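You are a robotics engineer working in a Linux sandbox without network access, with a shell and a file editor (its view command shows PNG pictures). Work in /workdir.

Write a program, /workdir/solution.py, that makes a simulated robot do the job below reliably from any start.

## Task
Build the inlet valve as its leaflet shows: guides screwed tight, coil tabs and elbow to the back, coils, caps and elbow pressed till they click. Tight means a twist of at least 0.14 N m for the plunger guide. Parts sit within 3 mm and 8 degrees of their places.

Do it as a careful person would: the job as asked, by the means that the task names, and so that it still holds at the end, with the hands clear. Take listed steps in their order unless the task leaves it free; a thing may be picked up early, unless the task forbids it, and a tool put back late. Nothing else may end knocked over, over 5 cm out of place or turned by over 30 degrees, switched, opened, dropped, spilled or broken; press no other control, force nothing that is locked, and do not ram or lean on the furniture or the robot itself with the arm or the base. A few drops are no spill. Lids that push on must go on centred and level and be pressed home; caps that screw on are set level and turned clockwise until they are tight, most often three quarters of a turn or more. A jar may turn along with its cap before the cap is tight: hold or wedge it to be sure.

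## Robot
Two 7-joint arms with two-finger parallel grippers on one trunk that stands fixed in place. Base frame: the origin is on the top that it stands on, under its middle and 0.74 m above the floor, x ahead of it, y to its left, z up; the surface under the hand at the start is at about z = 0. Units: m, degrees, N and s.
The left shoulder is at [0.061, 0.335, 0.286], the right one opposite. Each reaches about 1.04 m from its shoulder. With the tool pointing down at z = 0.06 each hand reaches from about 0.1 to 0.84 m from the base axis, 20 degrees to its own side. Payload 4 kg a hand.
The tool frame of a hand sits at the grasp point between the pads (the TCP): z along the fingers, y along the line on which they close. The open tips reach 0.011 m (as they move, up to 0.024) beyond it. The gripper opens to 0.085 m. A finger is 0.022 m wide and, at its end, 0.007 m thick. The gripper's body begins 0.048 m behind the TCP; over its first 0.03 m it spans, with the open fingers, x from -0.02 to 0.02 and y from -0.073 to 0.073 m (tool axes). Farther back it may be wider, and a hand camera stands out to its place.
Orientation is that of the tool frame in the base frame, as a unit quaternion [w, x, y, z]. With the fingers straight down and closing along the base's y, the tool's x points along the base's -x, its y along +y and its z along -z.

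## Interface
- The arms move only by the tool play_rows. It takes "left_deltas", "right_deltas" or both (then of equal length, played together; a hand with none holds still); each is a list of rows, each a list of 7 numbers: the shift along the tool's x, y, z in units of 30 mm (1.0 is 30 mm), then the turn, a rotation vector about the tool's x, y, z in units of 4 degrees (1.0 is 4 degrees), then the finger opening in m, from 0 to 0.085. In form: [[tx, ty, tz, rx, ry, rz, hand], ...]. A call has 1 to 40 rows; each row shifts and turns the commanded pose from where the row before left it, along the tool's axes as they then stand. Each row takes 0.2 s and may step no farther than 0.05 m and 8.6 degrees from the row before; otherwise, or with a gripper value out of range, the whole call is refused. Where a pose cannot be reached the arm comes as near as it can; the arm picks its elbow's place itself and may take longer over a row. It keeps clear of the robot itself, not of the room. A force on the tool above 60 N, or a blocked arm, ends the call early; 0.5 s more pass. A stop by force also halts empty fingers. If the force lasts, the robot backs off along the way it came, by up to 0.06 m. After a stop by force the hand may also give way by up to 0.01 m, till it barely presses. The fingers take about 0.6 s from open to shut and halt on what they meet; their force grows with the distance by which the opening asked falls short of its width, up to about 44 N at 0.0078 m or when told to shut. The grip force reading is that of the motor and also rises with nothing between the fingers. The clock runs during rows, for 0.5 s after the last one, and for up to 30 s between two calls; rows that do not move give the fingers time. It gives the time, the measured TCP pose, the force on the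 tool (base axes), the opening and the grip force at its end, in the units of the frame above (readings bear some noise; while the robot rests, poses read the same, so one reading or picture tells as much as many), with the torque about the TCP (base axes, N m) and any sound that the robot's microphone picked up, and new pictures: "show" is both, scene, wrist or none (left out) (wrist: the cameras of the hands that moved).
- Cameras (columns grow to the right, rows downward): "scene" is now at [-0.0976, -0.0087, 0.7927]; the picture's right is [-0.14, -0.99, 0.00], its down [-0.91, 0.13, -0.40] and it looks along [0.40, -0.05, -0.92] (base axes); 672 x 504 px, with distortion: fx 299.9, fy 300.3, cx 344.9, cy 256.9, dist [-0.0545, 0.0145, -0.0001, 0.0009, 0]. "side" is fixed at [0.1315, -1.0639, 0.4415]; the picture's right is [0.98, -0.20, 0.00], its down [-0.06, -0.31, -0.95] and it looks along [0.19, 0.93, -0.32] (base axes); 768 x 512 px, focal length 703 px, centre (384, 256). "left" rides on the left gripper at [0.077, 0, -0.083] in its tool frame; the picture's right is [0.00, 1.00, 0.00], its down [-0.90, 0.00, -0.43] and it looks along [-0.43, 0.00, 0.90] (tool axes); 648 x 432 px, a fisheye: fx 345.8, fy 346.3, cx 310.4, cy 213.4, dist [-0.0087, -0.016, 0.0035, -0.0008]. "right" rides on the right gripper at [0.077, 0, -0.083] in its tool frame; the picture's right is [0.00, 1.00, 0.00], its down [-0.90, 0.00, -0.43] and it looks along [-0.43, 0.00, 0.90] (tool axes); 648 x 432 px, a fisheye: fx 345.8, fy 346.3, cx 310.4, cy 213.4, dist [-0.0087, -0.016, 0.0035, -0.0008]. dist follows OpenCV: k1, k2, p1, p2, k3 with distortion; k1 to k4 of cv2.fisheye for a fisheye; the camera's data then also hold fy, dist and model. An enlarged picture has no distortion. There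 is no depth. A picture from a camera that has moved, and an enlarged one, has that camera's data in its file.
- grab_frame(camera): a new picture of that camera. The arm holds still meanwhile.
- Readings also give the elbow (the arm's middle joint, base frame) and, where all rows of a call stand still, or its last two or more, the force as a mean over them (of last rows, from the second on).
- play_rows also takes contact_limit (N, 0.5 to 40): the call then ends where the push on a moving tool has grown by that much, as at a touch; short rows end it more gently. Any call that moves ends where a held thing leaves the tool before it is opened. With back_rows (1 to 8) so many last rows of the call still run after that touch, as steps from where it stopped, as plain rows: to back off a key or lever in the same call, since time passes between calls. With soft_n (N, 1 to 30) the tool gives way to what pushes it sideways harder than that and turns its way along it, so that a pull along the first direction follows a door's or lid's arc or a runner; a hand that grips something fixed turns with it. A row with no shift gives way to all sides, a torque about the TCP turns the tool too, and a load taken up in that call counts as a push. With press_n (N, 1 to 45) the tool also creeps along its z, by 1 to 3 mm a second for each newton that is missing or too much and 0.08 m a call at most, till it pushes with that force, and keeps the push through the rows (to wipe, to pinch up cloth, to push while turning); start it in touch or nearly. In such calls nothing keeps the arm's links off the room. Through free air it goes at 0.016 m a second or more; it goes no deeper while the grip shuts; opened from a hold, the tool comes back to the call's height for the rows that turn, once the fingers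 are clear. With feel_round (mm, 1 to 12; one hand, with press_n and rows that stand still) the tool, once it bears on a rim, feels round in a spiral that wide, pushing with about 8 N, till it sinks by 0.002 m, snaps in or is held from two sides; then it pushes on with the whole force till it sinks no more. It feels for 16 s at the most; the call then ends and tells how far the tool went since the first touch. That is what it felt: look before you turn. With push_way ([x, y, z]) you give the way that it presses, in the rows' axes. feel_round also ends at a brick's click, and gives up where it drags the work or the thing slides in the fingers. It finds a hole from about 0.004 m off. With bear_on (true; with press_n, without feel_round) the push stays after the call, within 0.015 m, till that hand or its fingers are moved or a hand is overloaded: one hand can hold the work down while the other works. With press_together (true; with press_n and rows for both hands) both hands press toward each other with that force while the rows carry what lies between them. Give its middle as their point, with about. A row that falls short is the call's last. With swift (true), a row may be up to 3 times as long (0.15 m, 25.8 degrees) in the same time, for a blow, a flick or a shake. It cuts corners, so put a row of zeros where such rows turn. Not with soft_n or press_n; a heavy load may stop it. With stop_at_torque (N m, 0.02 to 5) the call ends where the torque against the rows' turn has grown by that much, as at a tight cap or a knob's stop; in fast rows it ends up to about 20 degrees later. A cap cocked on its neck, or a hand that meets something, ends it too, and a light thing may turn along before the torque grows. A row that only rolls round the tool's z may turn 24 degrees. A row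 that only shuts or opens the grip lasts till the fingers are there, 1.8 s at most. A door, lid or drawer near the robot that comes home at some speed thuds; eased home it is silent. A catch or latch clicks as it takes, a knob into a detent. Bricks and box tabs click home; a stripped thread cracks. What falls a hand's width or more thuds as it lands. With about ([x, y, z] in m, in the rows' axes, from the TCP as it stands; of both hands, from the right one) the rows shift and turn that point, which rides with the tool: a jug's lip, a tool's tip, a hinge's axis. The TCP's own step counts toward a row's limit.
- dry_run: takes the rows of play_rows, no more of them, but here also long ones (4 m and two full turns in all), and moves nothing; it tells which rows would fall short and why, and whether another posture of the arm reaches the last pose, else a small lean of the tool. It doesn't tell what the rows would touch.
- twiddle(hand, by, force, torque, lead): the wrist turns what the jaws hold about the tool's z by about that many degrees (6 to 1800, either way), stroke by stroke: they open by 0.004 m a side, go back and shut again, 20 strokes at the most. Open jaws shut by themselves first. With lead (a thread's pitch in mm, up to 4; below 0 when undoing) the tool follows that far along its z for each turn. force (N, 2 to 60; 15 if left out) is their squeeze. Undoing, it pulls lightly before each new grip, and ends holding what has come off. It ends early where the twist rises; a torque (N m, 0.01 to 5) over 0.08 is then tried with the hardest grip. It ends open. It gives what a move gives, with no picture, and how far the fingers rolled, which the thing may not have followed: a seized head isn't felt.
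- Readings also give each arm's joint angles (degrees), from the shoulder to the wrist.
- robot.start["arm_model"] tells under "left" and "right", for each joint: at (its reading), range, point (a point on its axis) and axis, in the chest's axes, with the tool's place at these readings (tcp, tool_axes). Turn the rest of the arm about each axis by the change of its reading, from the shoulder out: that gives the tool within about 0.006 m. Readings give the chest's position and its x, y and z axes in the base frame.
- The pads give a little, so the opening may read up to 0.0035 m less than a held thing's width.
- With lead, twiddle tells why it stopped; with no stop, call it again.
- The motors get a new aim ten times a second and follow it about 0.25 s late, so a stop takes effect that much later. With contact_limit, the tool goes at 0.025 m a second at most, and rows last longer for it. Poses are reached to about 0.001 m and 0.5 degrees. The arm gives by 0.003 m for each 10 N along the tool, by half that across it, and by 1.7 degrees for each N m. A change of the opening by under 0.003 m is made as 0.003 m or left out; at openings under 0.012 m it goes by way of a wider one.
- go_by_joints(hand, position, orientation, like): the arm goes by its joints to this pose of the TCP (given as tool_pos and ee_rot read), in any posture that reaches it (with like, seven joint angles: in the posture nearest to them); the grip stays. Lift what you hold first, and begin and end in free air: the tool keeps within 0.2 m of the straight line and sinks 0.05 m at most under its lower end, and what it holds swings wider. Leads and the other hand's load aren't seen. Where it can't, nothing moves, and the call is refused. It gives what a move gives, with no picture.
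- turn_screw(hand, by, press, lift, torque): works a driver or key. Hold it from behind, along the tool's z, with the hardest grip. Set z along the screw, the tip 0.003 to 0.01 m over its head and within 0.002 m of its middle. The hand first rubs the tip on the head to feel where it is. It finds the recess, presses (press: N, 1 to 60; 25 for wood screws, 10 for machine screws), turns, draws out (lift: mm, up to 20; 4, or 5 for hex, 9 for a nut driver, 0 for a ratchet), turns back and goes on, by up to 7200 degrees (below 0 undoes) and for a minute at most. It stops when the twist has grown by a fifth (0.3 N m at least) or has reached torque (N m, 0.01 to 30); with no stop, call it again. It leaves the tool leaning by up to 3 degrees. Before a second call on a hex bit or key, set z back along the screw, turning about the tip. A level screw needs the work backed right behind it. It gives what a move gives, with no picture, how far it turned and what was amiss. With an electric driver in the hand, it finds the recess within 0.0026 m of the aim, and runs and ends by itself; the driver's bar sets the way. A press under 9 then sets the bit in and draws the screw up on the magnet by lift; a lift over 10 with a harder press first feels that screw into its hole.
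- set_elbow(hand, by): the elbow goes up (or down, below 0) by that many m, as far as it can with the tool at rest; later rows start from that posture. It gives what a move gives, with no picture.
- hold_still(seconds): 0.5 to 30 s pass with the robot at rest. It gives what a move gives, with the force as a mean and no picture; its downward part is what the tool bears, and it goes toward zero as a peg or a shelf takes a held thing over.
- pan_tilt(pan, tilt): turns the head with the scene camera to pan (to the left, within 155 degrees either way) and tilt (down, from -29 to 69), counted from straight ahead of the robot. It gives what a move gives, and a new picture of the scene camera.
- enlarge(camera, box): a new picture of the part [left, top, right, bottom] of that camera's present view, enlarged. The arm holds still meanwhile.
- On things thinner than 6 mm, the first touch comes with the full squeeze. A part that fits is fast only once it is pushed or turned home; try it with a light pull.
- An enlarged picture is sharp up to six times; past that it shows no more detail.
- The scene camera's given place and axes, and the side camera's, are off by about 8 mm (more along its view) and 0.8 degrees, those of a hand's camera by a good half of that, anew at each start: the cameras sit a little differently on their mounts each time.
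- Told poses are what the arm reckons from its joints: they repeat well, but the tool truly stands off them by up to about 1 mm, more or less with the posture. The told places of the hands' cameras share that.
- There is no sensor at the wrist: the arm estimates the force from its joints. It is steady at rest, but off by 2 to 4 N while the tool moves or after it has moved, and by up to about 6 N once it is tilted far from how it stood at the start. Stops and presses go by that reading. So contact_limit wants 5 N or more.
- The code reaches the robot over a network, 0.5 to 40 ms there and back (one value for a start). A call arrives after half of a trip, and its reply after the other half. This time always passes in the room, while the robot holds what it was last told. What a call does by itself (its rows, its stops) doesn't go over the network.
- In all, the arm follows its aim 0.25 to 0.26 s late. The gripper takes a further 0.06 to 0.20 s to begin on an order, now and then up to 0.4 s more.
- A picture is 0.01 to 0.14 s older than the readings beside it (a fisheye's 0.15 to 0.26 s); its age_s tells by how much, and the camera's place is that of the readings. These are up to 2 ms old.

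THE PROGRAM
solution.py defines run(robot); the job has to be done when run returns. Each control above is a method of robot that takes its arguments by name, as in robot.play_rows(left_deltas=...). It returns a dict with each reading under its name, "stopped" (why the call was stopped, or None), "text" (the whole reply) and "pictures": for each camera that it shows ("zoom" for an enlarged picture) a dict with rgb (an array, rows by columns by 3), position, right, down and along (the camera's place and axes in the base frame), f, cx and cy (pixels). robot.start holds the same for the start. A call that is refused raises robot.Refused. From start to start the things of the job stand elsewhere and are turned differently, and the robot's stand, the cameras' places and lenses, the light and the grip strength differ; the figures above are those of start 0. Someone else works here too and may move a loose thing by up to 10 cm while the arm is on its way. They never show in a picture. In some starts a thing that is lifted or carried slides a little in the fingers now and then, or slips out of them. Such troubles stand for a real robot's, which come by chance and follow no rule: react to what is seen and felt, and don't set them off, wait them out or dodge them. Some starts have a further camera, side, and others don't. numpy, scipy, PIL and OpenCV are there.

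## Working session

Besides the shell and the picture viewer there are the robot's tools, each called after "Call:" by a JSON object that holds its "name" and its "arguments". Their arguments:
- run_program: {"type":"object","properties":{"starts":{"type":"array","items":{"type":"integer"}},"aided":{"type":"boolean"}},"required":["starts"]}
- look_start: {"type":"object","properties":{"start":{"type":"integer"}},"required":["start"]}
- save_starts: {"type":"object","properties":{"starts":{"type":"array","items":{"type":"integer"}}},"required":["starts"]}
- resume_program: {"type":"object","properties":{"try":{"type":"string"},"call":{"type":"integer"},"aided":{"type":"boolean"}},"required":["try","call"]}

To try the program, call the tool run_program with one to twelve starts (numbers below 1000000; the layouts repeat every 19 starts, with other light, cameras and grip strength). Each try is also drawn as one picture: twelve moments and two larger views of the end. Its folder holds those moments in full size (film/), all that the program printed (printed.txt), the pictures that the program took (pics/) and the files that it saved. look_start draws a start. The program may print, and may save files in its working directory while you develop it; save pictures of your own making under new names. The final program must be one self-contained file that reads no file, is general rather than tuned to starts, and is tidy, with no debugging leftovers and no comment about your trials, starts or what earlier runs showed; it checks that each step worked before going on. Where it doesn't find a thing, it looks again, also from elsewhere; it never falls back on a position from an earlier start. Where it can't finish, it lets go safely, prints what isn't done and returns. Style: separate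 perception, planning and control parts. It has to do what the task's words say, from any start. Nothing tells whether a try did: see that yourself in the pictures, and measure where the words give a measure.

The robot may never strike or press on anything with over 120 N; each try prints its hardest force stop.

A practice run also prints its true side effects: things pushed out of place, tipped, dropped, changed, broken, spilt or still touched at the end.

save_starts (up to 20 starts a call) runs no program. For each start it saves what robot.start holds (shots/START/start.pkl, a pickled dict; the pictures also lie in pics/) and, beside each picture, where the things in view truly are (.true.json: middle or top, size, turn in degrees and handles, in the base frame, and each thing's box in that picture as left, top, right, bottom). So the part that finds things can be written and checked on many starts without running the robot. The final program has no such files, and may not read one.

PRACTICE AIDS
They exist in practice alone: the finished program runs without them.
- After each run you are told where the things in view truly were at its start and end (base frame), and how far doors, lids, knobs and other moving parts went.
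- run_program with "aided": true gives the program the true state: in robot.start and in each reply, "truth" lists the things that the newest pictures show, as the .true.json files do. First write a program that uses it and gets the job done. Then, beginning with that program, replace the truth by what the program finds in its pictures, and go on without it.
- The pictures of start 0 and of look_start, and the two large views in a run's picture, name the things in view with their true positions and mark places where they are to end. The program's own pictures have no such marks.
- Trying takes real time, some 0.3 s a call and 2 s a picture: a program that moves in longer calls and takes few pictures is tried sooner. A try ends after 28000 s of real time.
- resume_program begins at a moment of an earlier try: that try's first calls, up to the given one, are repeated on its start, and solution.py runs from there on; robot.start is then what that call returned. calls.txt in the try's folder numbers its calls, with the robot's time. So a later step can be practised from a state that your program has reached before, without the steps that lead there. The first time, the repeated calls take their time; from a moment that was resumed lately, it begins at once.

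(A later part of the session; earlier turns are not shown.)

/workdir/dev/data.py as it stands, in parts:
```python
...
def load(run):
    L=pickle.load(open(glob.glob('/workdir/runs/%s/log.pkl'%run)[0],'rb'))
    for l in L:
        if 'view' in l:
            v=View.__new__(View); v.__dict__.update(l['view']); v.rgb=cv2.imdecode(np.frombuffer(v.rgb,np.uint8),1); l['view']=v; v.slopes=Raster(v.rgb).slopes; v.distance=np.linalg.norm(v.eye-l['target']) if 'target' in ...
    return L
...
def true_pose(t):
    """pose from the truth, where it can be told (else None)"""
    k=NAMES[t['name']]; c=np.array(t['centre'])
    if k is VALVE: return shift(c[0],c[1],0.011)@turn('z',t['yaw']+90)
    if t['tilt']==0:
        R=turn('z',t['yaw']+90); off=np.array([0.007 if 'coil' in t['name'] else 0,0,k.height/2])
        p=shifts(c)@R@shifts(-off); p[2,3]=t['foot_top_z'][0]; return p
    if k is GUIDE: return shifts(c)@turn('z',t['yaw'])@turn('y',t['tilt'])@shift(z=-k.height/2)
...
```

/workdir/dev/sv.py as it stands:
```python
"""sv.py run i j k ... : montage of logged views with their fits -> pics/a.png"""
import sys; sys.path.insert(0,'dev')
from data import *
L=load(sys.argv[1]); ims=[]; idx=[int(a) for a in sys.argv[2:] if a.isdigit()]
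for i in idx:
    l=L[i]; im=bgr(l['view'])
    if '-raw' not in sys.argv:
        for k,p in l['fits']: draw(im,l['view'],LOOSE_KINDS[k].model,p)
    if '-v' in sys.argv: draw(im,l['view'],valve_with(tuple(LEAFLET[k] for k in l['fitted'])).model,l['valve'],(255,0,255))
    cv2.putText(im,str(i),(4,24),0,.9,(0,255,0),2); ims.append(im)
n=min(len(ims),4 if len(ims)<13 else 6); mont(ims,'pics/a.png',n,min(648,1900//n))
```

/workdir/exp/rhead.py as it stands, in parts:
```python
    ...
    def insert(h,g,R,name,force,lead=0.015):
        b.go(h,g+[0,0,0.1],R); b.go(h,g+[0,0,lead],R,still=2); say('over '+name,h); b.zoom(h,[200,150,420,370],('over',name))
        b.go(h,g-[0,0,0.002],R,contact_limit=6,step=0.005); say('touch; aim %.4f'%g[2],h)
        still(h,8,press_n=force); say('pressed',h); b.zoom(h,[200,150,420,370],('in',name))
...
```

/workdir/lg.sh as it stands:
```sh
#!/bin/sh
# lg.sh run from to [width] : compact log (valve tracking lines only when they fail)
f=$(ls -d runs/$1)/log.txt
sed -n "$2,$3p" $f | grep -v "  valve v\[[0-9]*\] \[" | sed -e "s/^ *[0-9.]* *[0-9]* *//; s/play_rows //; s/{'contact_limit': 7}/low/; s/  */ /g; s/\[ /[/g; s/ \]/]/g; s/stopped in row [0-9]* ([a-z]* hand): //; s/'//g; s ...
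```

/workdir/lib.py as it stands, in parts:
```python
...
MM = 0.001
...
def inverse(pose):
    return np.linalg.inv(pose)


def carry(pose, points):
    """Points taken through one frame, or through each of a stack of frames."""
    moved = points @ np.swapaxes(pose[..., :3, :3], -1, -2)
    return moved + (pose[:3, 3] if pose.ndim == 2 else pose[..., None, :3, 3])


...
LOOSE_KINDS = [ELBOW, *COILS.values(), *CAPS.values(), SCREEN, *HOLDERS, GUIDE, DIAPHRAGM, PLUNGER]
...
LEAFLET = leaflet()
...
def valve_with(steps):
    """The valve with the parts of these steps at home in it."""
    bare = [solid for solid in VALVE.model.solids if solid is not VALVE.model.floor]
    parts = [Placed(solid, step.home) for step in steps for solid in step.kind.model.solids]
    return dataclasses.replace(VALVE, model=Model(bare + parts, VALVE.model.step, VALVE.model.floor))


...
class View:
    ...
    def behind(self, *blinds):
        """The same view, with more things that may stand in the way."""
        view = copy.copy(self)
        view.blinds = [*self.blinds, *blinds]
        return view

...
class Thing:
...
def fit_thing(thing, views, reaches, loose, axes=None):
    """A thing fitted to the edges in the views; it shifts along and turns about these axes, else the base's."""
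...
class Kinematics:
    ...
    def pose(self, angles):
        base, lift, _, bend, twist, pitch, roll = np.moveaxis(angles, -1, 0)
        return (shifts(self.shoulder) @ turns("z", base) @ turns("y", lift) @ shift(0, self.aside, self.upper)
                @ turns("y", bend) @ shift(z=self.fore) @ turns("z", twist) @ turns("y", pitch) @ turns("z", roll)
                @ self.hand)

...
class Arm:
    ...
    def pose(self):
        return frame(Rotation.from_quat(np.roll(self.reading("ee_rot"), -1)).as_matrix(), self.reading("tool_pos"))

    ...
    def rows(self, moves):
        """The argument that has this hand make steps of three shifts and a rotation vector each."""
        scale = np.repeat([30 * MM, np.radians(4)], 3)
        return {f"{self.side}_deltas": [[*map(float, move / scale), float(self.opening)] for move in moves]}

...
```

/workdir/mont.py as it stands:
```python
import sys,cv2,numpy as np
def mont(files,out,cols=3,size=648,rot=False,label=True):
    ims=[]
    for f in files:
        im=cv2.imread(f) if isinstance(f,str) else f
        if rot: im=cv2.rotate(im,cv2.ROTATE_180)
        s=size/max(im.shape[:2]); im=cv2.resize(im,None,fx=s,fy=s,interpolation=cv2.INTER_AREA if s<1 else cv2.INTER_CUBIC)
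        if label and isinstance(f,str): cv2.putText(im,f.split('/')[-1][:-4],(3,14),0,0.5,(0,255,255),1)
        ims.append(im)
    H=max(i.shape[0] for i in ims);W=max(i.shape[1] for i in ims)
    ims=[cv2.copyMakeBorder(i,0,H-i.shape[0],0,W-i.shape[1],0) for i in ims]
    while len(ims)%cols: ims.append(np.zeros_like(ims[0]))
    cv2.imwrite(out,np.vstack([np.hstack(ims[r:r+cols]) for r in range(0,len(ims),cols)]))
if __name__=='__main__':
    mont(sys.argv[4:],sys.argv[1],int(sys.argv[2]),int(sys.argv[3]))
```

```bash
cd /workdir && for r in 58 59 61 62 63 66 67 72; do echo "== $r"; awk '/=== DO diaphragm/{p=1} /=== DO plunger/{p=0} p' runs/024_start$r/log.txt | grep -E "=== DO|plan|contact_limit|press_n|misfit|load v|SETBACK" | sed -e "s/^ *[0-9.]* *[0-9]* *//; s/play_rows //; s/{'contact_limit': 7}/low/; s/  */ /g; s/\[ /[/g; s/ \]/]/g; s/stopped in row [0-9]* ([a-z]* hand): //; s/'//g; s/the force on the tool changed.*//; s/Tz.*g [0-9.]*//; s/open.*goal/goal/; s/TRUE.*//; s/call.*//" | grep -v "low \[[0-9. -]* [0-5][0-9]\.[0-9]*\]" | cut -c1-110 | head -42; done 2>&1 | head -230
```

```text
== 58
=== DO diaphragm (red seat) attempt 0 
plan right final True lean 0/0 goal [287.2 3.6 51.1] grip [0. 0. 31.5] 
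load v[36] [0.3 0.8 0.2] 0 0.67 true-it [0.4 0. -0.5] tilt 1/1
#223 r low [285.8 4.2 86.5] F [-0.4 0.4 1.2]  STOP 
#224 r {press_n: 9, feel_round: 3} [285.7 2.2 81.5] F [0.2 0.7 0.]  STOP it sank and bears again, or is held f
load v[37] [-0.5 0.3 -0.4] 0 0.64 true-it [1. -0.1 -1.3] tilt 1/1
misfit [1.6 -1.1] [1.1 0.]
misfit [0.3 0.4] [0.2 0.]
=== DO diaphragm (blue seat) attempt 0 
plan right final True lean 0/0 goal [286.3 -64.5 51.5] grip [0. 0. 31.5] 
load v[43] [0.1 1.2 0.1] 0 0.63 true-it [1. -0. -0.1] tilt 1/0
#264 r low [285.5 -63.7 82.1] F [0.3 1.5 1.]  
load v[44] [-0.2 0.2 -0.2] 0 0.69 true-it [1.1 -0.1 -0.8] tilt 0/1
misfit [0.9 -0.2] [0.7 0.]
misfit [0.3 0.2] [0.5 0.]
== 59
=== DO diaphragm (red seat) attempt 0 
plan right final True lean 0/0 goal [286.8 105.7 51.5] grip [0. 0. 31.5] 
load v[32] [-0.6 0.9 -0.5] 0 0.66 true-it [0.4 -0.6 0.3] tilt 0/0
#220 r low [287.7 103.8 82.6] F [0. 1.5 4.]  
load v[33] [-0.4 0. -0.3] 0 0.59 true-it [0.5 -0.7 0.4] tilt 0/0
misfit [0.5 0.] [0.2 0.]
misfit [0.1 0.4] [0.3 0.]
=== DO diaphragm (blue seat) attempt 0 
plan right final True lean 0/0 goal [285.8 36.1 51.5] grip [0. 0. 31.5] 
load v[39] [-0.1 -0.8 -0.1] 0 0.72 true-it [1.2 0.6 0.6] tilt 0/0
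#257 r low [287. 35.1 82.5] F [-1.1 0.7 1.6]  
load v[40] [-0.3 -0.6 -0.2] 1 0.73 true-it [1.2 1. -0.2] tilt 0/1
misfit [0.5 0.2] [0.6 0.]
misfit [0.1 0.4] [0.5 0.]
== 61
=== DO diaphragm (red seat) attempt 0 
plan right final True lean 45/0 goal [286.5 -49.7 51.1] grip [0. 0. 31.5] 
load v[32] [-0.4 -0.9 -0.3] 1 0.5 true-it [2.3 0.5 -2.2] tilt 1/1
#200 r low [287.1 -48.4 84.8] F [0.6 -0.7 1.6]  STOP 
#201 r {press_n: 9, feel_round: 3} [289.3 -47.8 81.4] F [-0.3 -2.2 -1.]  STOP it sank and bears again, or is h
load v[33] [-0.1 -0. -0.1] 1 0.37 true-it [2.7 1. -3.3] tilt 9/2
misfit [2.8 -0.9] [2. 0.]
load v[34] [0.2 0.2 0.1] 1 0.44 true-it [2.5 1.1 -3.2] tilt 7/1
#209 r low [284.8 -49.3 84.8] F [0. -1. 1.3]  STOP 
#210 r {press_n: 9, feel_round: 3} [288.4 -49.8 81.8] F [0.5 0.7 -0.6]  STOP it sank and bears again, or is he
load v[35] [-0.1 0.1 -0.1] 1 0.39 true-it [2.6 1.1 -2.9] tilt 6/2
misfit [2.9 -0.5] [1.6 0.]
load v[36] [-0.2 -0.1 -0.2] 0 0.44 true-it [2.8 0.1 -2.8] tilt 4/0
#218 r low [284.8 -48.4 84.3] F [-0.3 -1. 2.1]  STOP 
#219 r {press_n: 9, feel_round: 3} [286.5 -48.6 81.9] F [0.2 -0.5 -0.2]  STOP it sank and bears again, or is h
load v[37] [-0.6 -0. -0.5] 2 0.43 true-it [3.4 0.5 -3.2] tilt 3/1
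misfit [2.6 0.3] [1. 0.]
!!! SETBACK the diaphragm (red seat) does not go in 
=== DO diaphragm (red seat) attempt 1 
plan left final True lean 0/0 goal [286.9 -49.2 51.3] grip [0. 0. 31.5] 
load v[43] [-0.2 0.4 -0.2] 0 0.63 true-it [-0.7 -0.3 0.5] tilt 0/0
#273 l low [286.5 -49.5 82.5] F [-2.1 -2.1 2.5]  
load v[44] [0.1 -0.1 0.] 0 0.64 true-it [-0.5 -0.2 -0.4] tilt 0/0
misfit [0.5 0.6] [0.4 0.]
misfit [0.3 -0.] [0.5 0.]
=== DO diaphragm (blue seat) attempt 0 
plan left final True lean 0/0 goal [284.8 -117.2 51.2] grip [0. 0. 31.5] 
load v[52] [-0.2 0.2 -0.2] 0 0.72 true-it [1.3 -0.4 -0.5] tilt 0/0
#330 l low [284.6 -116.8 81.5] F [0.2 0.7 -1.]  
load v[53] [-0.1 0.2 -0.1] 1 0.66 true-it [1. -0.2 -1.2] tilt 1/1
misfit [0.7 -1.] [0.9 0.]
misfit [0.2 0.1] [0.8 0.]
== 62
=== DO diaphragm (red seat) attempt 0 
plan left final True lean 0/0 goal [287. -45.6 51.] grip [0. 0. 31.5] 
load v[38] [0.2 -0.5 0.1] 0 0.7 true-it [0.5 0.6 -0.1] tilt 0/0
#244 l low [286.3 -45.5 82.5] F [0.2 -0.6 0.7]  
load v[39] [-0. -0.1 -0.] 0 0.67 true-it [0.7 0.6 -0.6] tilt 0/0
misfit [0.8 -0.5] [0.2 0.]
misfit [0.2 0.3] [0.5 0.]
=== DO diaphragm (blue seat) attempt 0 
plan left final True lean 0/0 goal [287.8 -113.1 51.3] grip [0. 0. 31.5] 
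load v[45] [-1.3 -0.2 -0.9] 0 0.64 true-it [0.9 0.5 0.2] tilt 1/0
#289 l low [286.9 -113.9 81.6] F [1.4 -0.3 3.2]  
load v[46] [0.5 0.1 0.4] 0 0.61 true-it [0.7 0. -0.8] tilt 0/0
misfit [0.4 0.1] [0.2 0.]
misfit [0.2 0.3] [1.3 0.]
== 63
=== DO diaphragm (red seat) attempt 0 
plan right final True lean 0/0 goal [287.3 55.1 51.1] grip [0. 0. 31.5] 
load v[34] [0.4 -0.2 0.3] 0 0.66 true-it [0.8 0.5 -0.5] tilt 0/0
#204 r low [286.4 55.2 82.6] F [1.2 -1.6 2.6]  
load v[35] [-0.2 0.3 -0.1] 0 0.64 true-it [1.2 0.2 -0.5] tilt 0/0
misfit [1.3 -0.6] [0.3 0.]
misfit [0.2 0.4] [0.3 0.]
=== DO diaphragm (blue seat) attempt 0 
plan right final True lean 0/0 goal [286. -13.1 51.1] grip [0. 0. 31.5] 
load v[41] [0.5 -1.1 0.4] 0 0.79 true-it [-0.9 1. 0.6] tilt 1/0
#246 r low [287.5 -14. 83.5] F [1.5 -3. 3.5]  
load v[42] [-0. -0.3 -0.] 0 0.75 true-it [-0.8 1.1 0.2] tilt 0/0
misfit [0.2 0.5] [0.3 0.]
misfit [0.3 0.] [0.5 0.]
== 66
=== DO diaphragm (red seat) attempt 0 
plan left final True lean 0/0 goal [289.2 54.7 51.2] grip [0. 0. 31.5] 
load v[47] [-0.5 0.3 -0.4] 0 0.69 true-it [0.7 0.5 -0.9] tilt 0/0
#313 l low [289.1 54.1 84.5] F [0.9 -0.4 0.9]  STOP 
#314 l {press_n: 9, feel_round: 3} [288.1 54.5 82.9] F [0.5 -0.5 1.6]  STOP it sank and bears again, or is hel
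load v[48] [-0.2 0. -0.1] 0 0.42 true-it [1. 0.1 -1.6] tilt 13/0
misfit [2.1 0.4] [0.1 0.]
misfit [0.2 0.5] [0.2 0.]
=== DO diaphragm (blue seat) attempt 0 
plan right final False lean 7/7 goal [228.5 242.7 22.1] grip [-22.4 0.4 7.9] 
load v[54] [0.2 0.5 0.1] 0 0.62 true-it [1. -0.7 -0.1] tilt 107/108
plan right final False lean 14/60 goal [263.9 296.6 16.7] grip [-23.4 0.6 13.5] 
load v[58] [-1.3 -0.2 -1.] 1 0.64 true-it [-0.5 0.5 0.7] tilt 34/34
plan right final True lean 0/0 goal [288.7 -13.5 51.1] grip [0. 0. 31.5] 
load v[62] [0.3 0.8 0.2] 0 0.69 true-it [0.7 -0.5 -0.3] tilt 1/0
#423 r low [288.5 -13.9 86.3] F [0.7 -0.2 -0.9]  STOP 
#424 r {press_n: 9, feel_round: 3} [284.6 -14.9 84.5] F [1.6 0.4 -0.7]  STOP it sank and bears again, or is he
load v[63] [1. 0.2 -2.3] 20 0.66 true-it [-0.3 -0.6 0.7] tilt 23/22
misfit [1.1 4.5] [21.8 0.]
load v[64] [0.1 -0. 0.1] 0 0.78 true-it [-0.4 -0.9 0.9] tilt 1/0
#433 r low [294.7 -13.8 84.2] F [2.3 1.5 -0.1]  STOP 
#434 r {press_n: 9, feel_round: 3} [298.3 -14.8 83.5] F [0.7 -0.1 -1.]  STOP it sank and bears again, or is he
load v[65] [-0.5 -0.1 -0.3] 0 0.47 true-it [-0. -0.2 1.1] tilt 16/2
misfit [3. 4.7] [1.6 0.]
load v[66] [0.2 -0.1 0.1] 1 0.55 true-it [-0.3 -0.9 1.2] tilt 15/1
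#442 r low [294.7 -14.2 83.7] F [1.9 0.5 -1.]  STOP 
#443 r {press_n: 9, feel_round: 3} [295.5 -14.7 83.6] F [1.1 0.5 -1.6]  STOP it sank and bears again, or is he
load v[67] [-0. 0.1 -0.] 0 0.42 true-it [-1. -0.3 1.1] tilt 16/1
misfit [1.5 4.5] [1. 0.]
!!! SETBACK the diaphragm (blue seat) does not go in 
=== DO diaphragm (blue seat) attempt 1 
plan right final True lean 0/0 goal [289. -14.9 51.3] grip [0. 0. 31.5] 
load v[75] [-0.8 0.3 -0.6] 0 0.69 true-it [0.6 -0.4 0.2] tilt 0/0
#497 r low [288.6 -14.6 82.] F [0.4 -0.6 3.5]  
load v[76] [0.1 0.1 0.1] 0 0.68 true-it [1.2 -0.4 -0.5] tilt 0/0
misfit [0.3 0.5] [0. 0.]
misfit [0.1 0.5] [1.9 0.]
== 67
=== DO diaphragm (red seat) attempt 0 
plan right final True lean 0/0 goal [317. 99. 51.5] grip [0. 0. 31.5] 
load v[66] [-0.6 1.1 -0.5] 0 0.61 true-it [-0.3 -0.6 -0.1] tilt 0/0
#422 r low [315.6 100.1 86.4] F [1. 2.5 2.1]  STOP 
#423 r {press_n: 9, feel_round: 3} [317. 100.5 81.8] F [-0.2 0.6 1.]  STOP it sank and bears again, or is held
load v[67] [-0.4 -0.2 -0.3] 1 0.58 true-it [-0.3 -1.4 -0.4] tilt 3/2
misfit [1. -0.2] [1.9 0.]
misfit [0.1 0.2] [1.7 0.]
=== DO diaphragm (blue seat) attempt 0 
plan right final False lean 7/7 goal [229.5 211.6 22.1] grip [-22.4 -0.3 7.9] 
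!!! SETBACK the right arm does not reach its goal 
=== DO diaphragm (blue seat) attempt 1 
plan right final False lean 7/7 goal [227.9 216.2 22.1] grip [-22.4 -0.3 7.9] 
!!! SETBACK the right arm does not reach its goal 
=== DO diaphragm (blue seat) attempt 2 
plan right final False lean 7/7 goal [229.1 209.1 22.1] grip [-22.4 -0.3 7.9] 
!!! SETBACK the right arm does not reach its goal 
=== DO diaphragm (blue seat) attempt 3 
plan right final False lean 7/7 goal [229.5 211.6 22.1] grip [-22.4 -0.3 7.9] 
!!! SETBACK the right arm does not reach its goal 
=== DO diaphragm (blue seat) attempt 4 
plan right final False lean 12/12 goal [229.5 211.6 22.1] grip [-22.3 -0.3 8.2] 
load v[89] [-0.2 -0.6 -0.2] 0 0.47 true-it [0.1 0.7 -0.8] tilt 105/108
plan right final False lean 3/70 goal [221.4 287.4 16.7] grip [-21.4 -0.2 12.1] 
load v[93] [3. 0.4 -0.9] 0 0.47 true-it [-2.6 -0.4 0.6] tilt 35/35
load v[94] [-0. 0.1 -0.] 0 0.4 true-it [-2.9 0.2 -0.] tilt 35/35
plan right final True lean 0/0 goal [316.9 30.7 51.7] grip [0. 0. 31.5] 
load v[98] [-0.5 -1.2 -0.4] 0 0.64 true-it [0.7 1. 0.4] tilt 0/0
#761 r low [315.9 30.2 87.] F [1.1 1.9 1.3]  STOP 
#762 r {press_n: 9, feel_round: 3} [315. 28.7 81.6] F [1.5 2.4 0.]  STOP the force on the tool passed its limi
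load v[99] [-0.9 -0.4 -0.7] 0 0.55 true-it [1.3 1.8 -0.3] tilt 2/1
misfit [0.6 -0.2] [0.7 0.]
misfit [0.3 0.4] [3.4 0.]
== 72
=== DO diaphragm (red seat) attempt 0 
plan right final True lean 10/10 goal [286.6 -46.3 51.1] grip [2.1 -0.6 33.5] 
load v[46] [-0.1 -0.2 -0.1] 1 0.67 true-it [-0.3 -0.9 -0.8] tilt 0/1
#288 r low [290.5 -47.8 88.2] F [1.2 1.1 0.7]  STOP 
#289 r {press_n: 9, feel_round: 3} [288.4 -48.1 85.5] F [0.1 -0.1 -0.1]  STOP it sank and bears again, or is h
load v[47] [-0.6 0.1 -0.4] 0 0.44 true-it [0.8 -1. -2.] tilt 15/2
misfit [2.7 1.5] [1.6 0.]
load v[48] [-0.4 -0.1 -0.3] 1 0.49 true-it [1.2 -0.6 -2.1] tilt 14/1
#297 r low [291.4 -47.9 86.9] F [-0.6 0.3 0.6]  STOP 
#298 r {press_n: 9, feel_round: 3} [290.8 -48.4 86.3] F [0.2 0.8 0.]  STOP it sank and bears again, or is held
load v[49] [0.1 -0.1 0.] 0 0.46 true-it [1.2 -0.1 -2.] tilt 16/1
misfit [0.7 2.5] [1.4 0.]
misfit [0.5 2.3] [2.2 0.]
!!! SETBACK the diaphragm (red seat) is not at home 
=== DO diaphragm (red seat) attempt 1 
plan right final True lean 0/0 goal [287.9 -47.8 51.4] grip [0. 0. 31.5] 
load v[57] [0.8 0.7 0.5] 0 0.62 true-it [2.5 -0.7 -0.6] tilt 1/0
#345 r low [287.3 -47.4 96.9] F [0.6 0.7 1.3]  STOP 
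#346 r {press_n: 9, feel_round: 3} [287.2 -46.1 94.1] F [-1.2 -3.2 7.2]  
load v[58] [-1.2 0.2 -0.9] 0 0.57 true-it [2.8 -0.6 -2.5] tilt 1/0
misfit [0.5 11.5] [0.2 0.]
load v[59] [0.2 -0.4 0.1] 0 0.58 true-it [2.6 -0.3 -2.2] tilt 1/1
#354 r low [287.5 -45.5 94.5] F [-0.9 -1.5 1.4]  STOP 
#355 r {press_n: 9, feel_round: 3} [289.9 -44.1 94.] F [-4.9 -0.1 5.9]  
load v[60] [-0.1 0. -0.1] 0 0.56 true-it [2.8 -0.8 -2.6] tilt 2/0
misfit [2.9 11.4] [0.2 0.]
load v[61] [0.1 0.1 0.1] 0 0.58 true-it [2.3 -1.2 -2.2] tilt 2/0
#363 r low [288.6 -46. 94.5] F [-1.6 -0.2 1.8]  STOP 
#364 r {press_n: 9, feel_round: 3} [289.6 -44.1 94.1] F [-4.6 0.8 5.8]  
load v[62] [0. 0. -0.] 0 0.56 true-it [2.8 -0.7 -2.5] tilt 2/0
misfit [3.1 11.6] [0.3 0.]
!!! SETBACK the diaphragm (red seat) does not go in 
=== DO diaphragm (red seat) attempt 2 
misfit [0.3 0.1] [1. 0.]
misfit [0.2 0.3] [0.8 0.]
=== DO diaphragm (blue seat) attempt 0 
plan right final True lean 0/0 goal [288.3 -115.5 51.7] grip [0. 0. 31.5] 
load v[72] [0. 0.5 0.] 0 0.77 true-it [1.1 -1. 0.9] tilt 1/0
#420 r low [287. -115.3 83.2] F [0.1 0.7 3.8]  
load v[73] [-0.4 0.4 -0.3] 0 0.76 true-it [0.8 -0.8 0.5] tilt 0/0
misfit [0.3 0.6] [0.4 0.]
misfit [0.2 0.6] [0.8 0.]
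```

```bash
cd /workdir && ./lg.sh 024_start66 366 430 200; echo; ./lg.sh 024_start67 14 50 200
```

```text
#1469 l low [288.4 -13.8 106.7] F [-0.7 0.1 1.4] Tz -0.04 w 22.1 g 0.1 
grip 10.1 -> 13.2 g 19.0 F [1.8 -0.3 0.8] Tz -0.04
#1471 l {press_n: 6, stop_at_torque: 0.3} [289.5 -14.1 106.4] F [1.8 1.7 6.9] Tz -0.08 w 13.2 g 18.8 
#1472 l twiddle {by: 1260, force: 20, torque: 0.15, lead: 1.5} [289.8 -13.7 104.8] F [0.5 1.9 0.6] Tz -0.09 w 20.1 g 0.1 rolled 810.0
#1473 l twiddle {by: 1260, force: 20, torque: 0.15, lead: 1.5} [289.5 -14 104.5] F [0.9 2.1 1.3] Tz 0.02 w 19.5 g 0.1 STOP the twist at the wrist rose to the torque asked for rolled 143.0
grip 25.1 -> 24.8 g 0.1 F [0.7 2.3 1.4] Tz 0.02
#1486 l low [288.2 -13.6 77.7] F [0.8 0.4 1.6] Tz -0.11 w 43.6 g 0.0 
grip 29.9 -> 35.3 g 33.0 F [3 0.8 1.1] Tz -0.12
grip 43.4 -> 43.6 g 0.1 F [0.5 1.7 2.7] Tz 0.06
grip 29.9 -> 35.3 g 32.9 F [-0.5 1.2 3.] Tz -0.03
grip 43.4 -> 43.6 g 0.1 F [0.8 0 1.8] Tz -0.06
grip 29.9 -> 35.3 g 37.5 F [-0.8 1.6 1.6] Tz 0.04
grip 43.4 -> 43.6 g 0.0 F [0.1 0.3 0.6] Tz -0.18
grip 29.9 -> 35.3 g 32.6 F [-0.4 0.3 1.3] Tz -0.03
grip 43.4 -> 43.2 g 0.0 F [-0.2 1.2 1.6] Tz -0.11
grip 29.9 -> 35.3 g 32.7 F [-1.6 1.5 2.3] Tz 0.06
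grip 43.4 -> 43.2 g 0.2 F [0.9 1.4 0.5] Tz -0.11
grip 29.9 -> 35.3 g 33.1 F [-1.6 0.3 2.8] Tz -0.14
grip 43.4 -> 43.2 g 0.1 F [0.1 0.2 0.2] Tz 0.0
grip 29.9 -> 35.3 g 32.1 F [0.1 0.9 2.] Tz -0.01
grip 43.4 -> 43.2 g 0.0 F [-0.5 0.3 2.5] Tz -0.08
grip 29.9 -> 35.3 g 32.7 F [0 0.6 1.4] Tz -0.03
grip 43.4 -> 43.6 g 0.1 F [0.5 1.3 0.2] Tz -0.02
grip 29.9 -> 35.3 g 37.1 F [-0.2 0.2 2.] Tz -0.06
grip 43.4 -> 43.2 g 0.1 F [0.3 -0.6 1.3] Tz 0.07
grip 29.9 -> 35.3 g 33.2 F [-0.2 0 1.5] Tz -0.06
grip 43.4 -> 43.2 g 0.0 F [-0.3 0.8 1.3] Tz 0.03
!!! SETBACK the guide (blue seat) is not tight call 1547
=== DO guide (blue seat) attempt 6 call 1548 MB 387
seated v[253, 254] guide@[288.8 -13.7 78.2] tilt 0 hd -1 sup 0.52 sh 0.50 TRUE [289 -14 78.] tilt 0 yaw 174.0
misfit [0.3 0.5] [0.3 0.]
#1569 l low [288.9 -13.9 106.1] F [1.1 0.1 0.1] Tz 0.02 w 22.4 g 0.1 
grip 10.1 -> 13.2 g 17.8 F [1 0.2 0.3] Tz 0.0
#1571 l {press_n: 6, stop_at_torque: 0.3} [289.2 -14 104.3] F [-0.9 1.1 6.7] Tz 0.07 w 13.2 g 17.9 
#1572 l twiddle {by: 1260, force: 20, torque: 0.15, lead: 1.5} [289.3 -13.8 104.3] F [-0.1 0.4 1.1] Tz 0.03 w 19.5 g 0.0 STOP the twist at the wrist rose to the torque asked for rolled 2.0
grip 25.1 -> 24.8 g 0.0 F [-0.2 0.7 1.1] Tz 0.02
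#1580 l low [289.4 -13.8 78.2] F [0.9 1.2 2.2] Tz 0.06 w 43.6 g 0.0 
grip 29.9 -> 36.0 g 33.2 F [0.2 0.3 1.3] Tz -0.05
grip 43.4 -> 43.6 g 0.1 F [0.7 0.7 3.5] Tz 0.08
grip 29.9 -> 35.6 g 33.4 F [-0.4 1.2 2.2] Tz -0.07
grip 43.4 -> 43.6 g 0.1 F [0.8 0.6 0.8] Tz 0.05
grip 29.9 -> 35.6 g 33.1 F [-0.3 0 1.6] Tz -0.16
grip 43.4 -> 43.9 g 0.0 F [-0.7 -0.1 2.3] Tz 0.05
grip 29.9 -> 35.6 g 33.7 F [0.1 -0.2 0.9] Tz -0.05
grip 43.4 -> 43.6 g 0.1 F [-0.3 -0.5 2.] Tz 0.08
grip 29.9 -> 35.6 g 33.4 F [-0.1 1 1.1] Tz 0.03
grip 43.4 -> 43.6 g 0.0 F [0.7 0.8 1.7] Tz -0.07
grip 29.9 -> 35.6 g 33.5 F [0.9 0.8 1.] Tz -0.06
grip 43.4 -> 43.6 g 0.1 F [0.7 1.5 1.4] Tz 0.0
grip 29.9 -> 35.6 g 33.4 F [0.2 0.4 0.8] Tz 0.0
grip 43.4 -> 43.6 g 0.0 F [-0.3 0.9 2.2] Tz 0.08
grip 29.9 -> 35.6 g 33.5 F [0.3 0.4 1.4] Tz 0.02
grip 43.4 -> 43.6 g 0.1 F [0.3 0.8 1.1] Tz 0.12
grip 29.9 -> 35.6 g 33.7 F [0.5 0.8 2.6] Tz -0.01
grip 43.4 -> 43.6 g 0.0 F [-0.2 1.5 2.8] Tz 0.04
grip 29.9 -> 35.6 g 33.0 F [0.2 0.8 1.7] Tz -0.11
grip 43.4 -> 43.6 g 0.0 F [0.3 1.1 0.9] Tz -0.04
!!! SETBACK the guide (blue seat) is not tight call 1627
=== DO guide (blue seat) attempt 7 call 1628 MB 387

grip 32.2 -> 41.1 g 53.1 F [-1 1.2 1.1] Tz 0.17
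load v[24] [-0 -1.2 -0.] 0 0.6 true-it [0.3 1.2 0.1] tilt 0/0
#146 r low [330.7 52.3 80.7] F [-1.4 3.1 1.] Tz 0.07 w 41.1 g 53.0 STOP 
#147 r {press_n: 9, feel_round: 3} [331 53 77.2] F [-0.5 -0.9 0.7] Tz 0.13 w 41.1 g 53.2 STOP it sank and bears again, or is held fro 
load v[25] [0.1 -0.5 0.1] 0 0.64 true-it [0.8 1.3 -0.6] tilt 1/1
misfit [2.7 5.1] [0.5 0.5]
load v[26] [-0.1 0.4 -0.] 0 0.62 true-it [1.2 1 -0.1] tilt 0/0
load v[27] [-0 -0.1 -0.] 0 0.63 true-it [1 1.1 -0.1] tilt 1/0
#160 r low [335.8 46.4 83.5] F [-0.3 1.5 1.] Tz 0.1 w 41.1 g 52.8 STOP 
#161 r {press_n: 9, feel_round: 3} [336 46.9 78.4] F [-0.4 -1.8 2.1] Tz 0.06 w 41.1 g 53.1 STOP it sank and bears again, or is held fro 
load v[28] [0.3 0 0.2] 0 0.62 true-it [0.6 0.9 -0.6] tilt 3/3
misfit [2.9 7.1] [3.3 2.2]
load v[29] [-0.3 -0 -0.1] 0 0.61 true-it [0.7 1 0.2] tilt 0/0
#170 r low [334.9 47.8 80.8] F [0.4 3 0.8] Tz 0.25 w 41.1 g 53.1 STOP 
#171 r {press_n: 9, feel_round: 3} [335.3 48.4 77.2] F [0.1 1.2 2.] Tz 0.09 w 41.1 g 52.7 STOP it sank and bears again, or is held fro 
load v[30] [0.1 -0.1 0.1] 0 0.62 true-it [0.3 0.9 -0.1] tilt 1/1
misfit [2.6 4.9] [0.9 0.1]
!!! SETBACK the elbow (outlet) does not go in call 173
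#183 r low [423.2 72.5 49.8] F [0.2 0.2 3.1] Tz 0.18 w 41.1 g 53.2 STOP 
grip 57.2 -> 56.7 g 0.0 F [0.3 0.1 2.4] Tz 0.18
=== DO elbow (outlet) attempt 1 call 185 MB 293
valve v[31] None None
valve v[32] None None
!!! SETBACK the valve is not where it was call 193
seated v[34, 35] None TRUE [422 72 20.] tilt 90 yaw 160.0
stock wanting {}
study v[38, 39] elbow@[423 73.2 20.] tilt 90 hd 31 sup 0.53 sh 0.57
plan right final True lean 30/60 open 57.2/57.2 cost 4.2 goal [348.5 65.9 36.2] grip [11.6 -18.1 35.5] TRUE [422 72 20.] tilt 90 yaw 160.0
```

```bash
cd /workdir && ls runs/024_start66 && sed -n 1486,1500p runs/024_start66/calls.txt | cut -c1-260; echo; sed -n 170,194p runs/024_start67/calls.txt | cut -c1-220; for r in 58 59 63 66 67 72; do echo "== $r"; awk '/=== DO guide/{p=1} /=== DO red coil/{p=0} p' runs/024_start$r/log.txt | grep -E "twiddle|grip 29.9|=== DO" | sed -e "s/^ *[0-9.]* *[0-9]* *//; s/{'by.*lead': 1.5}//; s/F \[.*\] Tz/Tz/; s/the twist.*for//" | awk '/grip 29.9/{n++; g=$6; next} {if(n)print "   strokes",n,"g",g; n=0; print} END{print "   strokes",n,"g",g}' | cut -c1-120 | grep -v "attempt [1-4]"; done
```

```text
calls.txt
elb.pkl
film
film.png
log.pkl
log.txt
pics
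printed.txt
solution.py
states.pkl
1486 2231.8 s play_rows
1487 2232.7 s play_rows
1488 2233.6 s play_rows
1489 2234.5 s play_rows
1490 2235.8 s play_rows
1491 2237.9 s play_rows
1492 2239.1 s play_rows
1493 2240.4 s play_rows
1494 2241.3 s play_rows
1495 2242.2 s play_rows
1496 2243.8 s play_rows
1497 2246.7 s play_rows
1498 2248.5 s play_rows
1499 2249.8 s play_rows
1500 2250.8 s play_rows

170 261.5 s play_rows
171 275.3 s play_rows
172 275.4 s enlarge
173 276.7 s play_rows
174 278.5 s play_rows
175 278.5 s dry_run
176 281.1 s play_rows
177 283.6 s play_rows
178 286.1 s play_rows
179 288.7 s play_rows
180 291.0 s play_rows
181 293.3 s play_rows
182 295.7 s play_rows
183 301.8 s play_rows
184 302.9 s play_rows
185 304.6 s play_rows
186 304.7 s dry_run
187 306.7 s play_rows
188 306.7 s enlarge
189 306.9 s dry_run
190 309.0 s play_rows
191 311.1 s play_rows
192 313.1 s play_rows
193 313.1 s enlarge
194 314.1 s dry_run
== 58
=== DO guide (red seat) attempt 0 call 372 MB 293
#511 r twiddle  [286.7   4.4 101.3] Tz 0.03 w 20.1 g 0.2   rolled 860.0
#512 r twiddle  [286.    4.4 100.3] Tz -0.1 w 20.7 g 0.0 STOP   rolled 95.0
   strokes 3 g 25.7
=== DO guide (blue seat) attempt 0 call 549 MB 293
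#647 r twiddle  [285.3 -64.4 100.6] Tz -0.21 w 20.1 g 0.1   rolled 860.0
#648 r twiddle  [285.8 -64.3 100. ] Tz -0.11 w 20.1 g 0.0 STOP   rolled 113.0
   strokes 3 g 32.7
== 59
=== DO guide (red seat) attempt 0 call 366 MB 293
#471 l twiddle  [286.9 104.4 100.3] Tz 0.11 w 20.1 g 0.1   rolled 860.0
#472 l twiddle  [286.8 105.1  99.1] Tz -0.01 w 20.1 g 0.0 STOP   rolled 95.0
   strokes 3 g 23.9
=== DO guide (blue seat) attempt 0 call 509 MB 293
#666 l twiddle  [287.1  36.9 101.7] Tz -0.04 w 20.1 g 0.0   rolled 860.0
#667 l twiddle  [286.7  37.  101.3] Tz -0.02 w 20.1 g 0.1 STOP   rolled 95.0
   strokes 3 g 21.2
== 63
=== DO guide (red seat) attempt 0 call 331 MB 291
#437 r twiddle  [287.   54.1 104.6] Tz -0.03 w 20.0 g 0.0   rolled 840.0
#438 r twiddle  [287.3  53.8 104.7] Tz -0.18 w 20.0 g 0.0 STOP   rolled 119.0
   strokes 5 g 38.2
=== DO guide (blue seat) attempt 0 call 487 MB 291
#570 r twiddle  [287.  -14.4 103.1] Tz -0.13 w 20.0 g 0.0   rolled 850.0
#571 r twiddle  [287.4 -14.2 103.2] Tz -0.11 w 20.0 g 0.1 STOP   rolled 119.0
   strokes 3 g 30.1
== 66
=== DO guide (red seat) attempt 0 call 614 MB 305
#697 r twiddle  [288.8  53.8 102.5] Tz -0.1 w 19.5 g 0.2   rolled 910.0
#698 r twiddle  [288.8  53.6 101.2] Tz -0.07 w 19.5 g 0.2 STOP   rolled 119.0
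   strokes 3 g 32.7
=== DO guide (blue seat) attempt 0 call 737 MB 305
=== DO guide (blue seat) attempt 5 call 1408 MB 387
#1472 l twiddle  [289.8 -13.7 104.8] Tz -0.09 w 20.1 g 0.1   rolled 810.0
#1473 l twiddle  [289.5 -14.  104.5] Tz 0.02 w 19.5 g 0.1 STOP   rolled 143.0
   strokes 10 g 33.2
=== DO guide (blue seat) attempt 6 call 1548 MB 387
#1572 l twiddle  [289.3 -13.8 104.3] Tz 0.03 w 19.5 g 0.0 STOP   rolled 2.0
   strokes 10 g 33.0
=== DO guide (blue seat) attempt 7 call 1628 MB 387
#1653 l twiddle  [290.4 -14.1 105.8] Tz -0.02 w 20.1 g 0.0 STOP   rolled 1.0
   strokes 10 g 32.8
== 67
=== DO guide (red seat) attempt 0 call 867 MB 300
#941 l twiddle  [316.1  98.  103.1] Tz 0.12 w 19.5 g 0.0   rolled 860.0
#942 l twiddle  [316.3  98.3 102.9] Tz 0.08 w 19.5 g 0.0 STOP   rolled 118.0
   strokes 3 g 31.5
=== DO guide (blue seat) attempt 0 call 980 MB 300
#1083 r twiddle  [316.1  30.6 102.7] Tz 0.01 w 20.0 g 0.0   rolled 840.0
#1084 r twiddle  [315.7  30.6 102.4] Tz 0.11 w 19.5 g 0.1 STOP   rolled 120.0
   strokes 7 g 31.8
== 72
=== DO guide (red seat) attempt 0 call 504 MB 307
#604 r twiddle  [287.5 -47.1 103.8] Tz -0.02 w 20.0 g 0.0   rolled 850.0
#605 r twiddle  [287.5 -47.1 103.9] Tz 0.02 w 20.0 g 0.0 STOP   rolled 119.0
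   strokes 3 g 23.2
=== DO guide (blue seat) attempt 0 call 642 MB 307
#734 r twiddle  [ 287.  -115.4  102.5] Tz 0.0 w 20.0 g 0.0   rolled 960.0
#735 r twiddle  [ 287.1 -115.5  102.1] Tz -0.11 w 20.0 g 0.0 STOP   rolled 11.0
   strokes 8 g 27.6
```

```bash
cd /workdir && sed -n 12,46p runs/024_start67/log.txt | grep -E "valve|plan|ELBOW|dry" | cut -c1-190; python3 - <<'E'
import sys; sys.path.insert(0,'dev')
from data import *
L=load('024_start67')
for i in range(22,36):
    t=[x for x in L[i]['truth'] or [] if x['name']=='valve body']
    print(i,L[i]['side'],L[i]['t'],t and (t[0]['centre'],t[0]['yaw'],t[0]['tilt']), L[i]['view'].tool[:3,3])
E
python3 dev/sv.py 024_start67 24 25 30 31 -v
```

```text
 210.8   23   valve v[24] [ 0.9 -2.6  1.  -0.1] 0.57
 232.6   23   valve v[25] [ 0.1 -0.2 -0.5  0.1] 0.55
 237.8   24   valve v[26] [ 4.2 -1.6  0.5 -1.3] 0.56
 240.1   24   valve v[27] [ 0.3 -0.7  0.1 -0.1] 0.56
 252.8   24   valve v[28] [ 0.3 -0.2 -0.6 -0.6] 0.47
 255.9   24   valve v[29] [-0.5  0.1  0.7  0.2] 0.58
 275.3   25   valve v[30] [ 0.  -0.3 -0.7 -0. ] 0.56
 313.1   25   valve v[31] None None
 313.1   26   valve v[32] None None
 313.1   26 !!! SETBACK the valve is not where it was call 193
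 325.2   27   valve v[34] [0.2 0.1 0.3 0.1] 0.59
 325.2   27   valve v[35] [-0.3  0.1  0.2  0.2] 0.53
22 right 173.0 ([0.271, 0.07, 0.034], -90.0, 0) [0.3175 0.2484 0.1346]
23 right 191.4 ([0.271, 0.07, 0.034], -90.0, 0) [0.326  0.2505 0.0639]
24 right 210.8 ([0.271, 0.07, 0.034], -90.0, 0) [0.3321 0.052  0.0918]
25 right 232.6 ([0.271, 0.07, 0.034], -90.0, 0) [0.331  0.053  0.0772]
26 right 237.8 ([0.276, 0.068, 0.034], -91.0, 0) [0.3308 0.0496 0.0916]
27 right 240.1 ([0.276, 0.068, 0.034], -91.0, 0) [0.3353 0.0477 0.0925]
28 right 252.8 ([0.276, 0.068, 0.034], -92.0, 0) [0.336  0.0469 0.0784]
29 right 255.9 ([0.276, 0.068, 0.034], -92.0, 0) [0.335  0.0463 0.0925]
30 right 275.3 ([0.276, 0.067, 0.034], -92.0, 0) [0.3353 0.0484 0.0772]
31 right 306.7 ([0.299, 0.065, 0.034], -90.0, 0) [0.3273 0.0618 0.1693]
32 right 313.1 ([0.299, 0.065, 0.034], -90.0, 0) [0.336  0.0705 0.1687]
33 right 316.0 ([0.299, 0.065, 0.034], -90.0, 0) [0.3091 0.0749 0.2674]
34 right 318.4 ([0.299, 0.065, 0.034], -90.0, 0) [0.3387 0.0605 0.1854]
35 right 325.2 ([0.299, 0.065, 0.034], -90.0, 0) [0.3517 0.0534 0.1863]
```

View /workdir/pics/a.png

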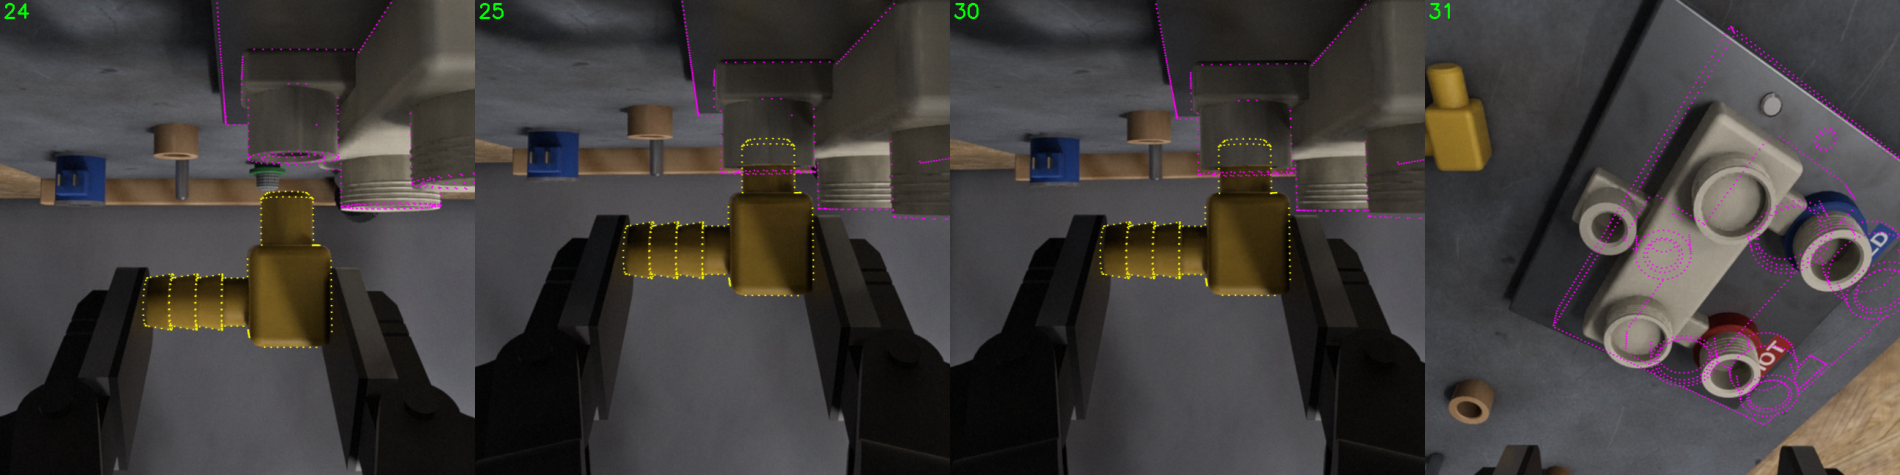

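```bash
cd /workdir && cat > dev/depth.py <<'E'
import sys; sys.path.insert(0,'dev')
from data import *
for r in sys.argv[1:]:
    L=load(r); rows={'left':[], 'right':[]}
    for i,l in enumerate(L[:130]):
        t=[x for x in l['truth'] or [] if x['name']=='valve body']
        if not t or l['valve'] is None or np.linalg.norm(l['target'][:2]-t[0]['centre'][:2])>.07 or i<16: continue
        v=l['view']; P=true_pose(t[0]); th=Thing(valve_with(tuple(LEAFLET[k] for k in l['fitted'])),P)
        if l['load']: v=v.behind((LOOSE_KINDS[l['load'][0]].model,v.tool@l['load'][1]))
        f=fit_thing(th,[v],(3,2,1.5,1,1),(10*MM,10*MM,10*MM,.001,.001,.05))
        if f.support<.45: continue
        c=carry(inverse(P),l['target']); e=(carry(f.pose,c)-carry(P,c))@v.pose[:3,:3]
        rows[l['side']].append([v.distance*1e3,*(e*1e3)])
    for s,R in rows.items():
        R=np.array(R).reshape(-1,4)
        for name,m in (('near',R[:,0]<175),('far',R[:,0]>=175)):
            if m.sum(): print(r,s,name,m.sum(),R[m].mean(0).round(1),R[m].std(0).round(1)[1:])
E
python3 dev/depth.py 024_start58 024_start59 024_start61 024_start62 024_start63 024_start66 024_start67 024_start72; grep -h calibrate runs/024_start*/log.txt | cut -c12-70
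```

```text
024_start58 left near 8 [138.9   0.3  -0.3  -0.4] [0.4 0.2 0.5]
024_start58 left far 7 [197.   -0.2   0.   -0.1] [0.4 0.5 0.4]
024_start58 right near 15 [131.8   0.3  -0.1  -0.1] [0.7 0.6 0.7]
024_start58 right far 24 [199.5   0.5  -0.    0.2] [0.8 0.7 0.4]
024_start59 left near 12 [143.   -0.5   0.7  -0. ] [0.5 0.8 0.8]
024_start59 left far 32 [204.1  -0.2   0.4   0. ] [1.  1.  0.7]
024_start59 right near 6 [136.1  -0.5   0.7   0.4] [0.7 0.3 0.6]
024_start59 right far 6 [203.8   0.1   0.   -0.1] [0.8 0.7 0.7]
024_start61 left near 16 [138.8   0.5  -0.6   0.1] [0.6 0.6 0.4]
024_start61 left far 14 [234.6   0.2   0.    0.1] [0.6 0.6 0.4]
024_start61 right near 9 [130.2  -0.9  -0.   -0.1] [0.7 0.4 0.4]
024_start61 right far 6 [189.8  -0.1   0.1   0.3] [0.8 0.4 0.4]
024_start62 left near 7 [139.   -0.5   0.4   0.2] [0.4 0.2 0.9]
024_start62 left far 10 [200.6  -0.1  -0.1   0.3] [0.5 0.4 0.7]
024_start62 right far 2 [204.6   0.9  -1.   -0.5] [1.4 0.5 0.2]
024_start63 left near 8 [144.1   0.2   0.1  -0. ] [0.2 0.4 0.4]
024_start63 left far 17 [206.8   0.    0.3   0.1] [0.4 0.3 0.5]
024_start63 right near 16 [135.1  -0.4  -0.6  -0.2] [0.6 0.6 0.4]
024_start63 right far 20 [194.   -0.4  -0.3   0. ] [0.5 0.8 0.4]
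024_start66 left near 8 [142.6  -0.4  -0.6  -0.9] [0.4 0.6 1.5]
024_start66 left far 10 [206.5   0.2  -0.2   0.1] [0.6 0.5 0.4]
024_start66 right near 12 [132.4   0.5   0.6   0.9] [0.4 0.3 0.3]
024_start66 right far 10 [195.7  -0.1   0.    0.2] [0.6 0.5 0.4]
024_start67 left near 4 [132.4  -0.1  -0.1   0.4] [0.2 0.6 0.2]
024_start67 left far 6 [194.2   0.3  -0.2  -0.2] [0.4 0.4 0.6]
024_start67 right near 21 [134.   -1.3   0.3  -1. ] [0.7 0.9 1.9]
024_start67 right far 26 [210.1  -0.2   0.2   0. ] [1.1 0.9 0.9]
024_start72 left near 2 [147.2   0.2  -0.4  -2.1] [0.  0.1 0.2]
024_start72 left far 5 [206.3   0.1  -0.4  -0.1] [0.5 0.1 0.2]
024_start72 right near 20 [140.7   1.2   0.4   0.1] [0.3 1.1 0.6]
024_start72 right far 22 [205.7   0.8   0.3   0. ] [1.1 1.1 1. ]
 calibrate [ 1.4  4.   3.2  0.1  0.4 -0.6] valve@[271.1 -30
 calibrate [ 1.8 -2.7  8.2 -0.4 -0.3  0.4] valve@[270.7 -31
 calibrate [ 6.  -1.6 -8.7 -0.4 -0.1  0.2] valve@[270.8  71
 calibrate [ 1.4  1.8 -2.5 -0.4 -0.1 -0.3] valve@[269.9  69
 calibrate [ 1.5  2.9 -5.9 -0.4  0.2 -0.4] valve@[270.6 -80
 calibrate [-0.8 -3.1 10.4  0.   0.  -0.2] valve@[271.3 -80
 calibrate [ 0.5  5.7  0.6 -0.1  0.1 -0.5] valve@[271.2 -78
 calibrate [ 2.7 -2.  -3.9  0.1  0.2 -0.2] valve@[270.8 -77
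 calibrate [  0.9   8.3 -11.    0.1  -0.1  -0. ] valve@[271
 calibrate [-0.5 -4.8  4.6 -0.  -0.5  0.2] valve@[270.6  20
 calibrate [ -1.9  -7.2 -10.7   0.   -0.4   0.6] valve@[271
 calibrate [-3.7 -4.2  2.8  0.1  0.1  0.3] valve@[271.3  19
 calibrate [-6.2  0.1  3.5  0.3  0.   0.2] valve@[270.6  69
 calibrate [-0.7 -0.4 -4.   0.4 -0.  -0.3] valve@[272.   70
 calibrate [  0.7   3.9 -12.2  -0.1   0.6   0. ] valve@[270
 calibrate [-2.6  4.  -5.4 -0.2  0.6  0.3] valve@[271.9 -81
```

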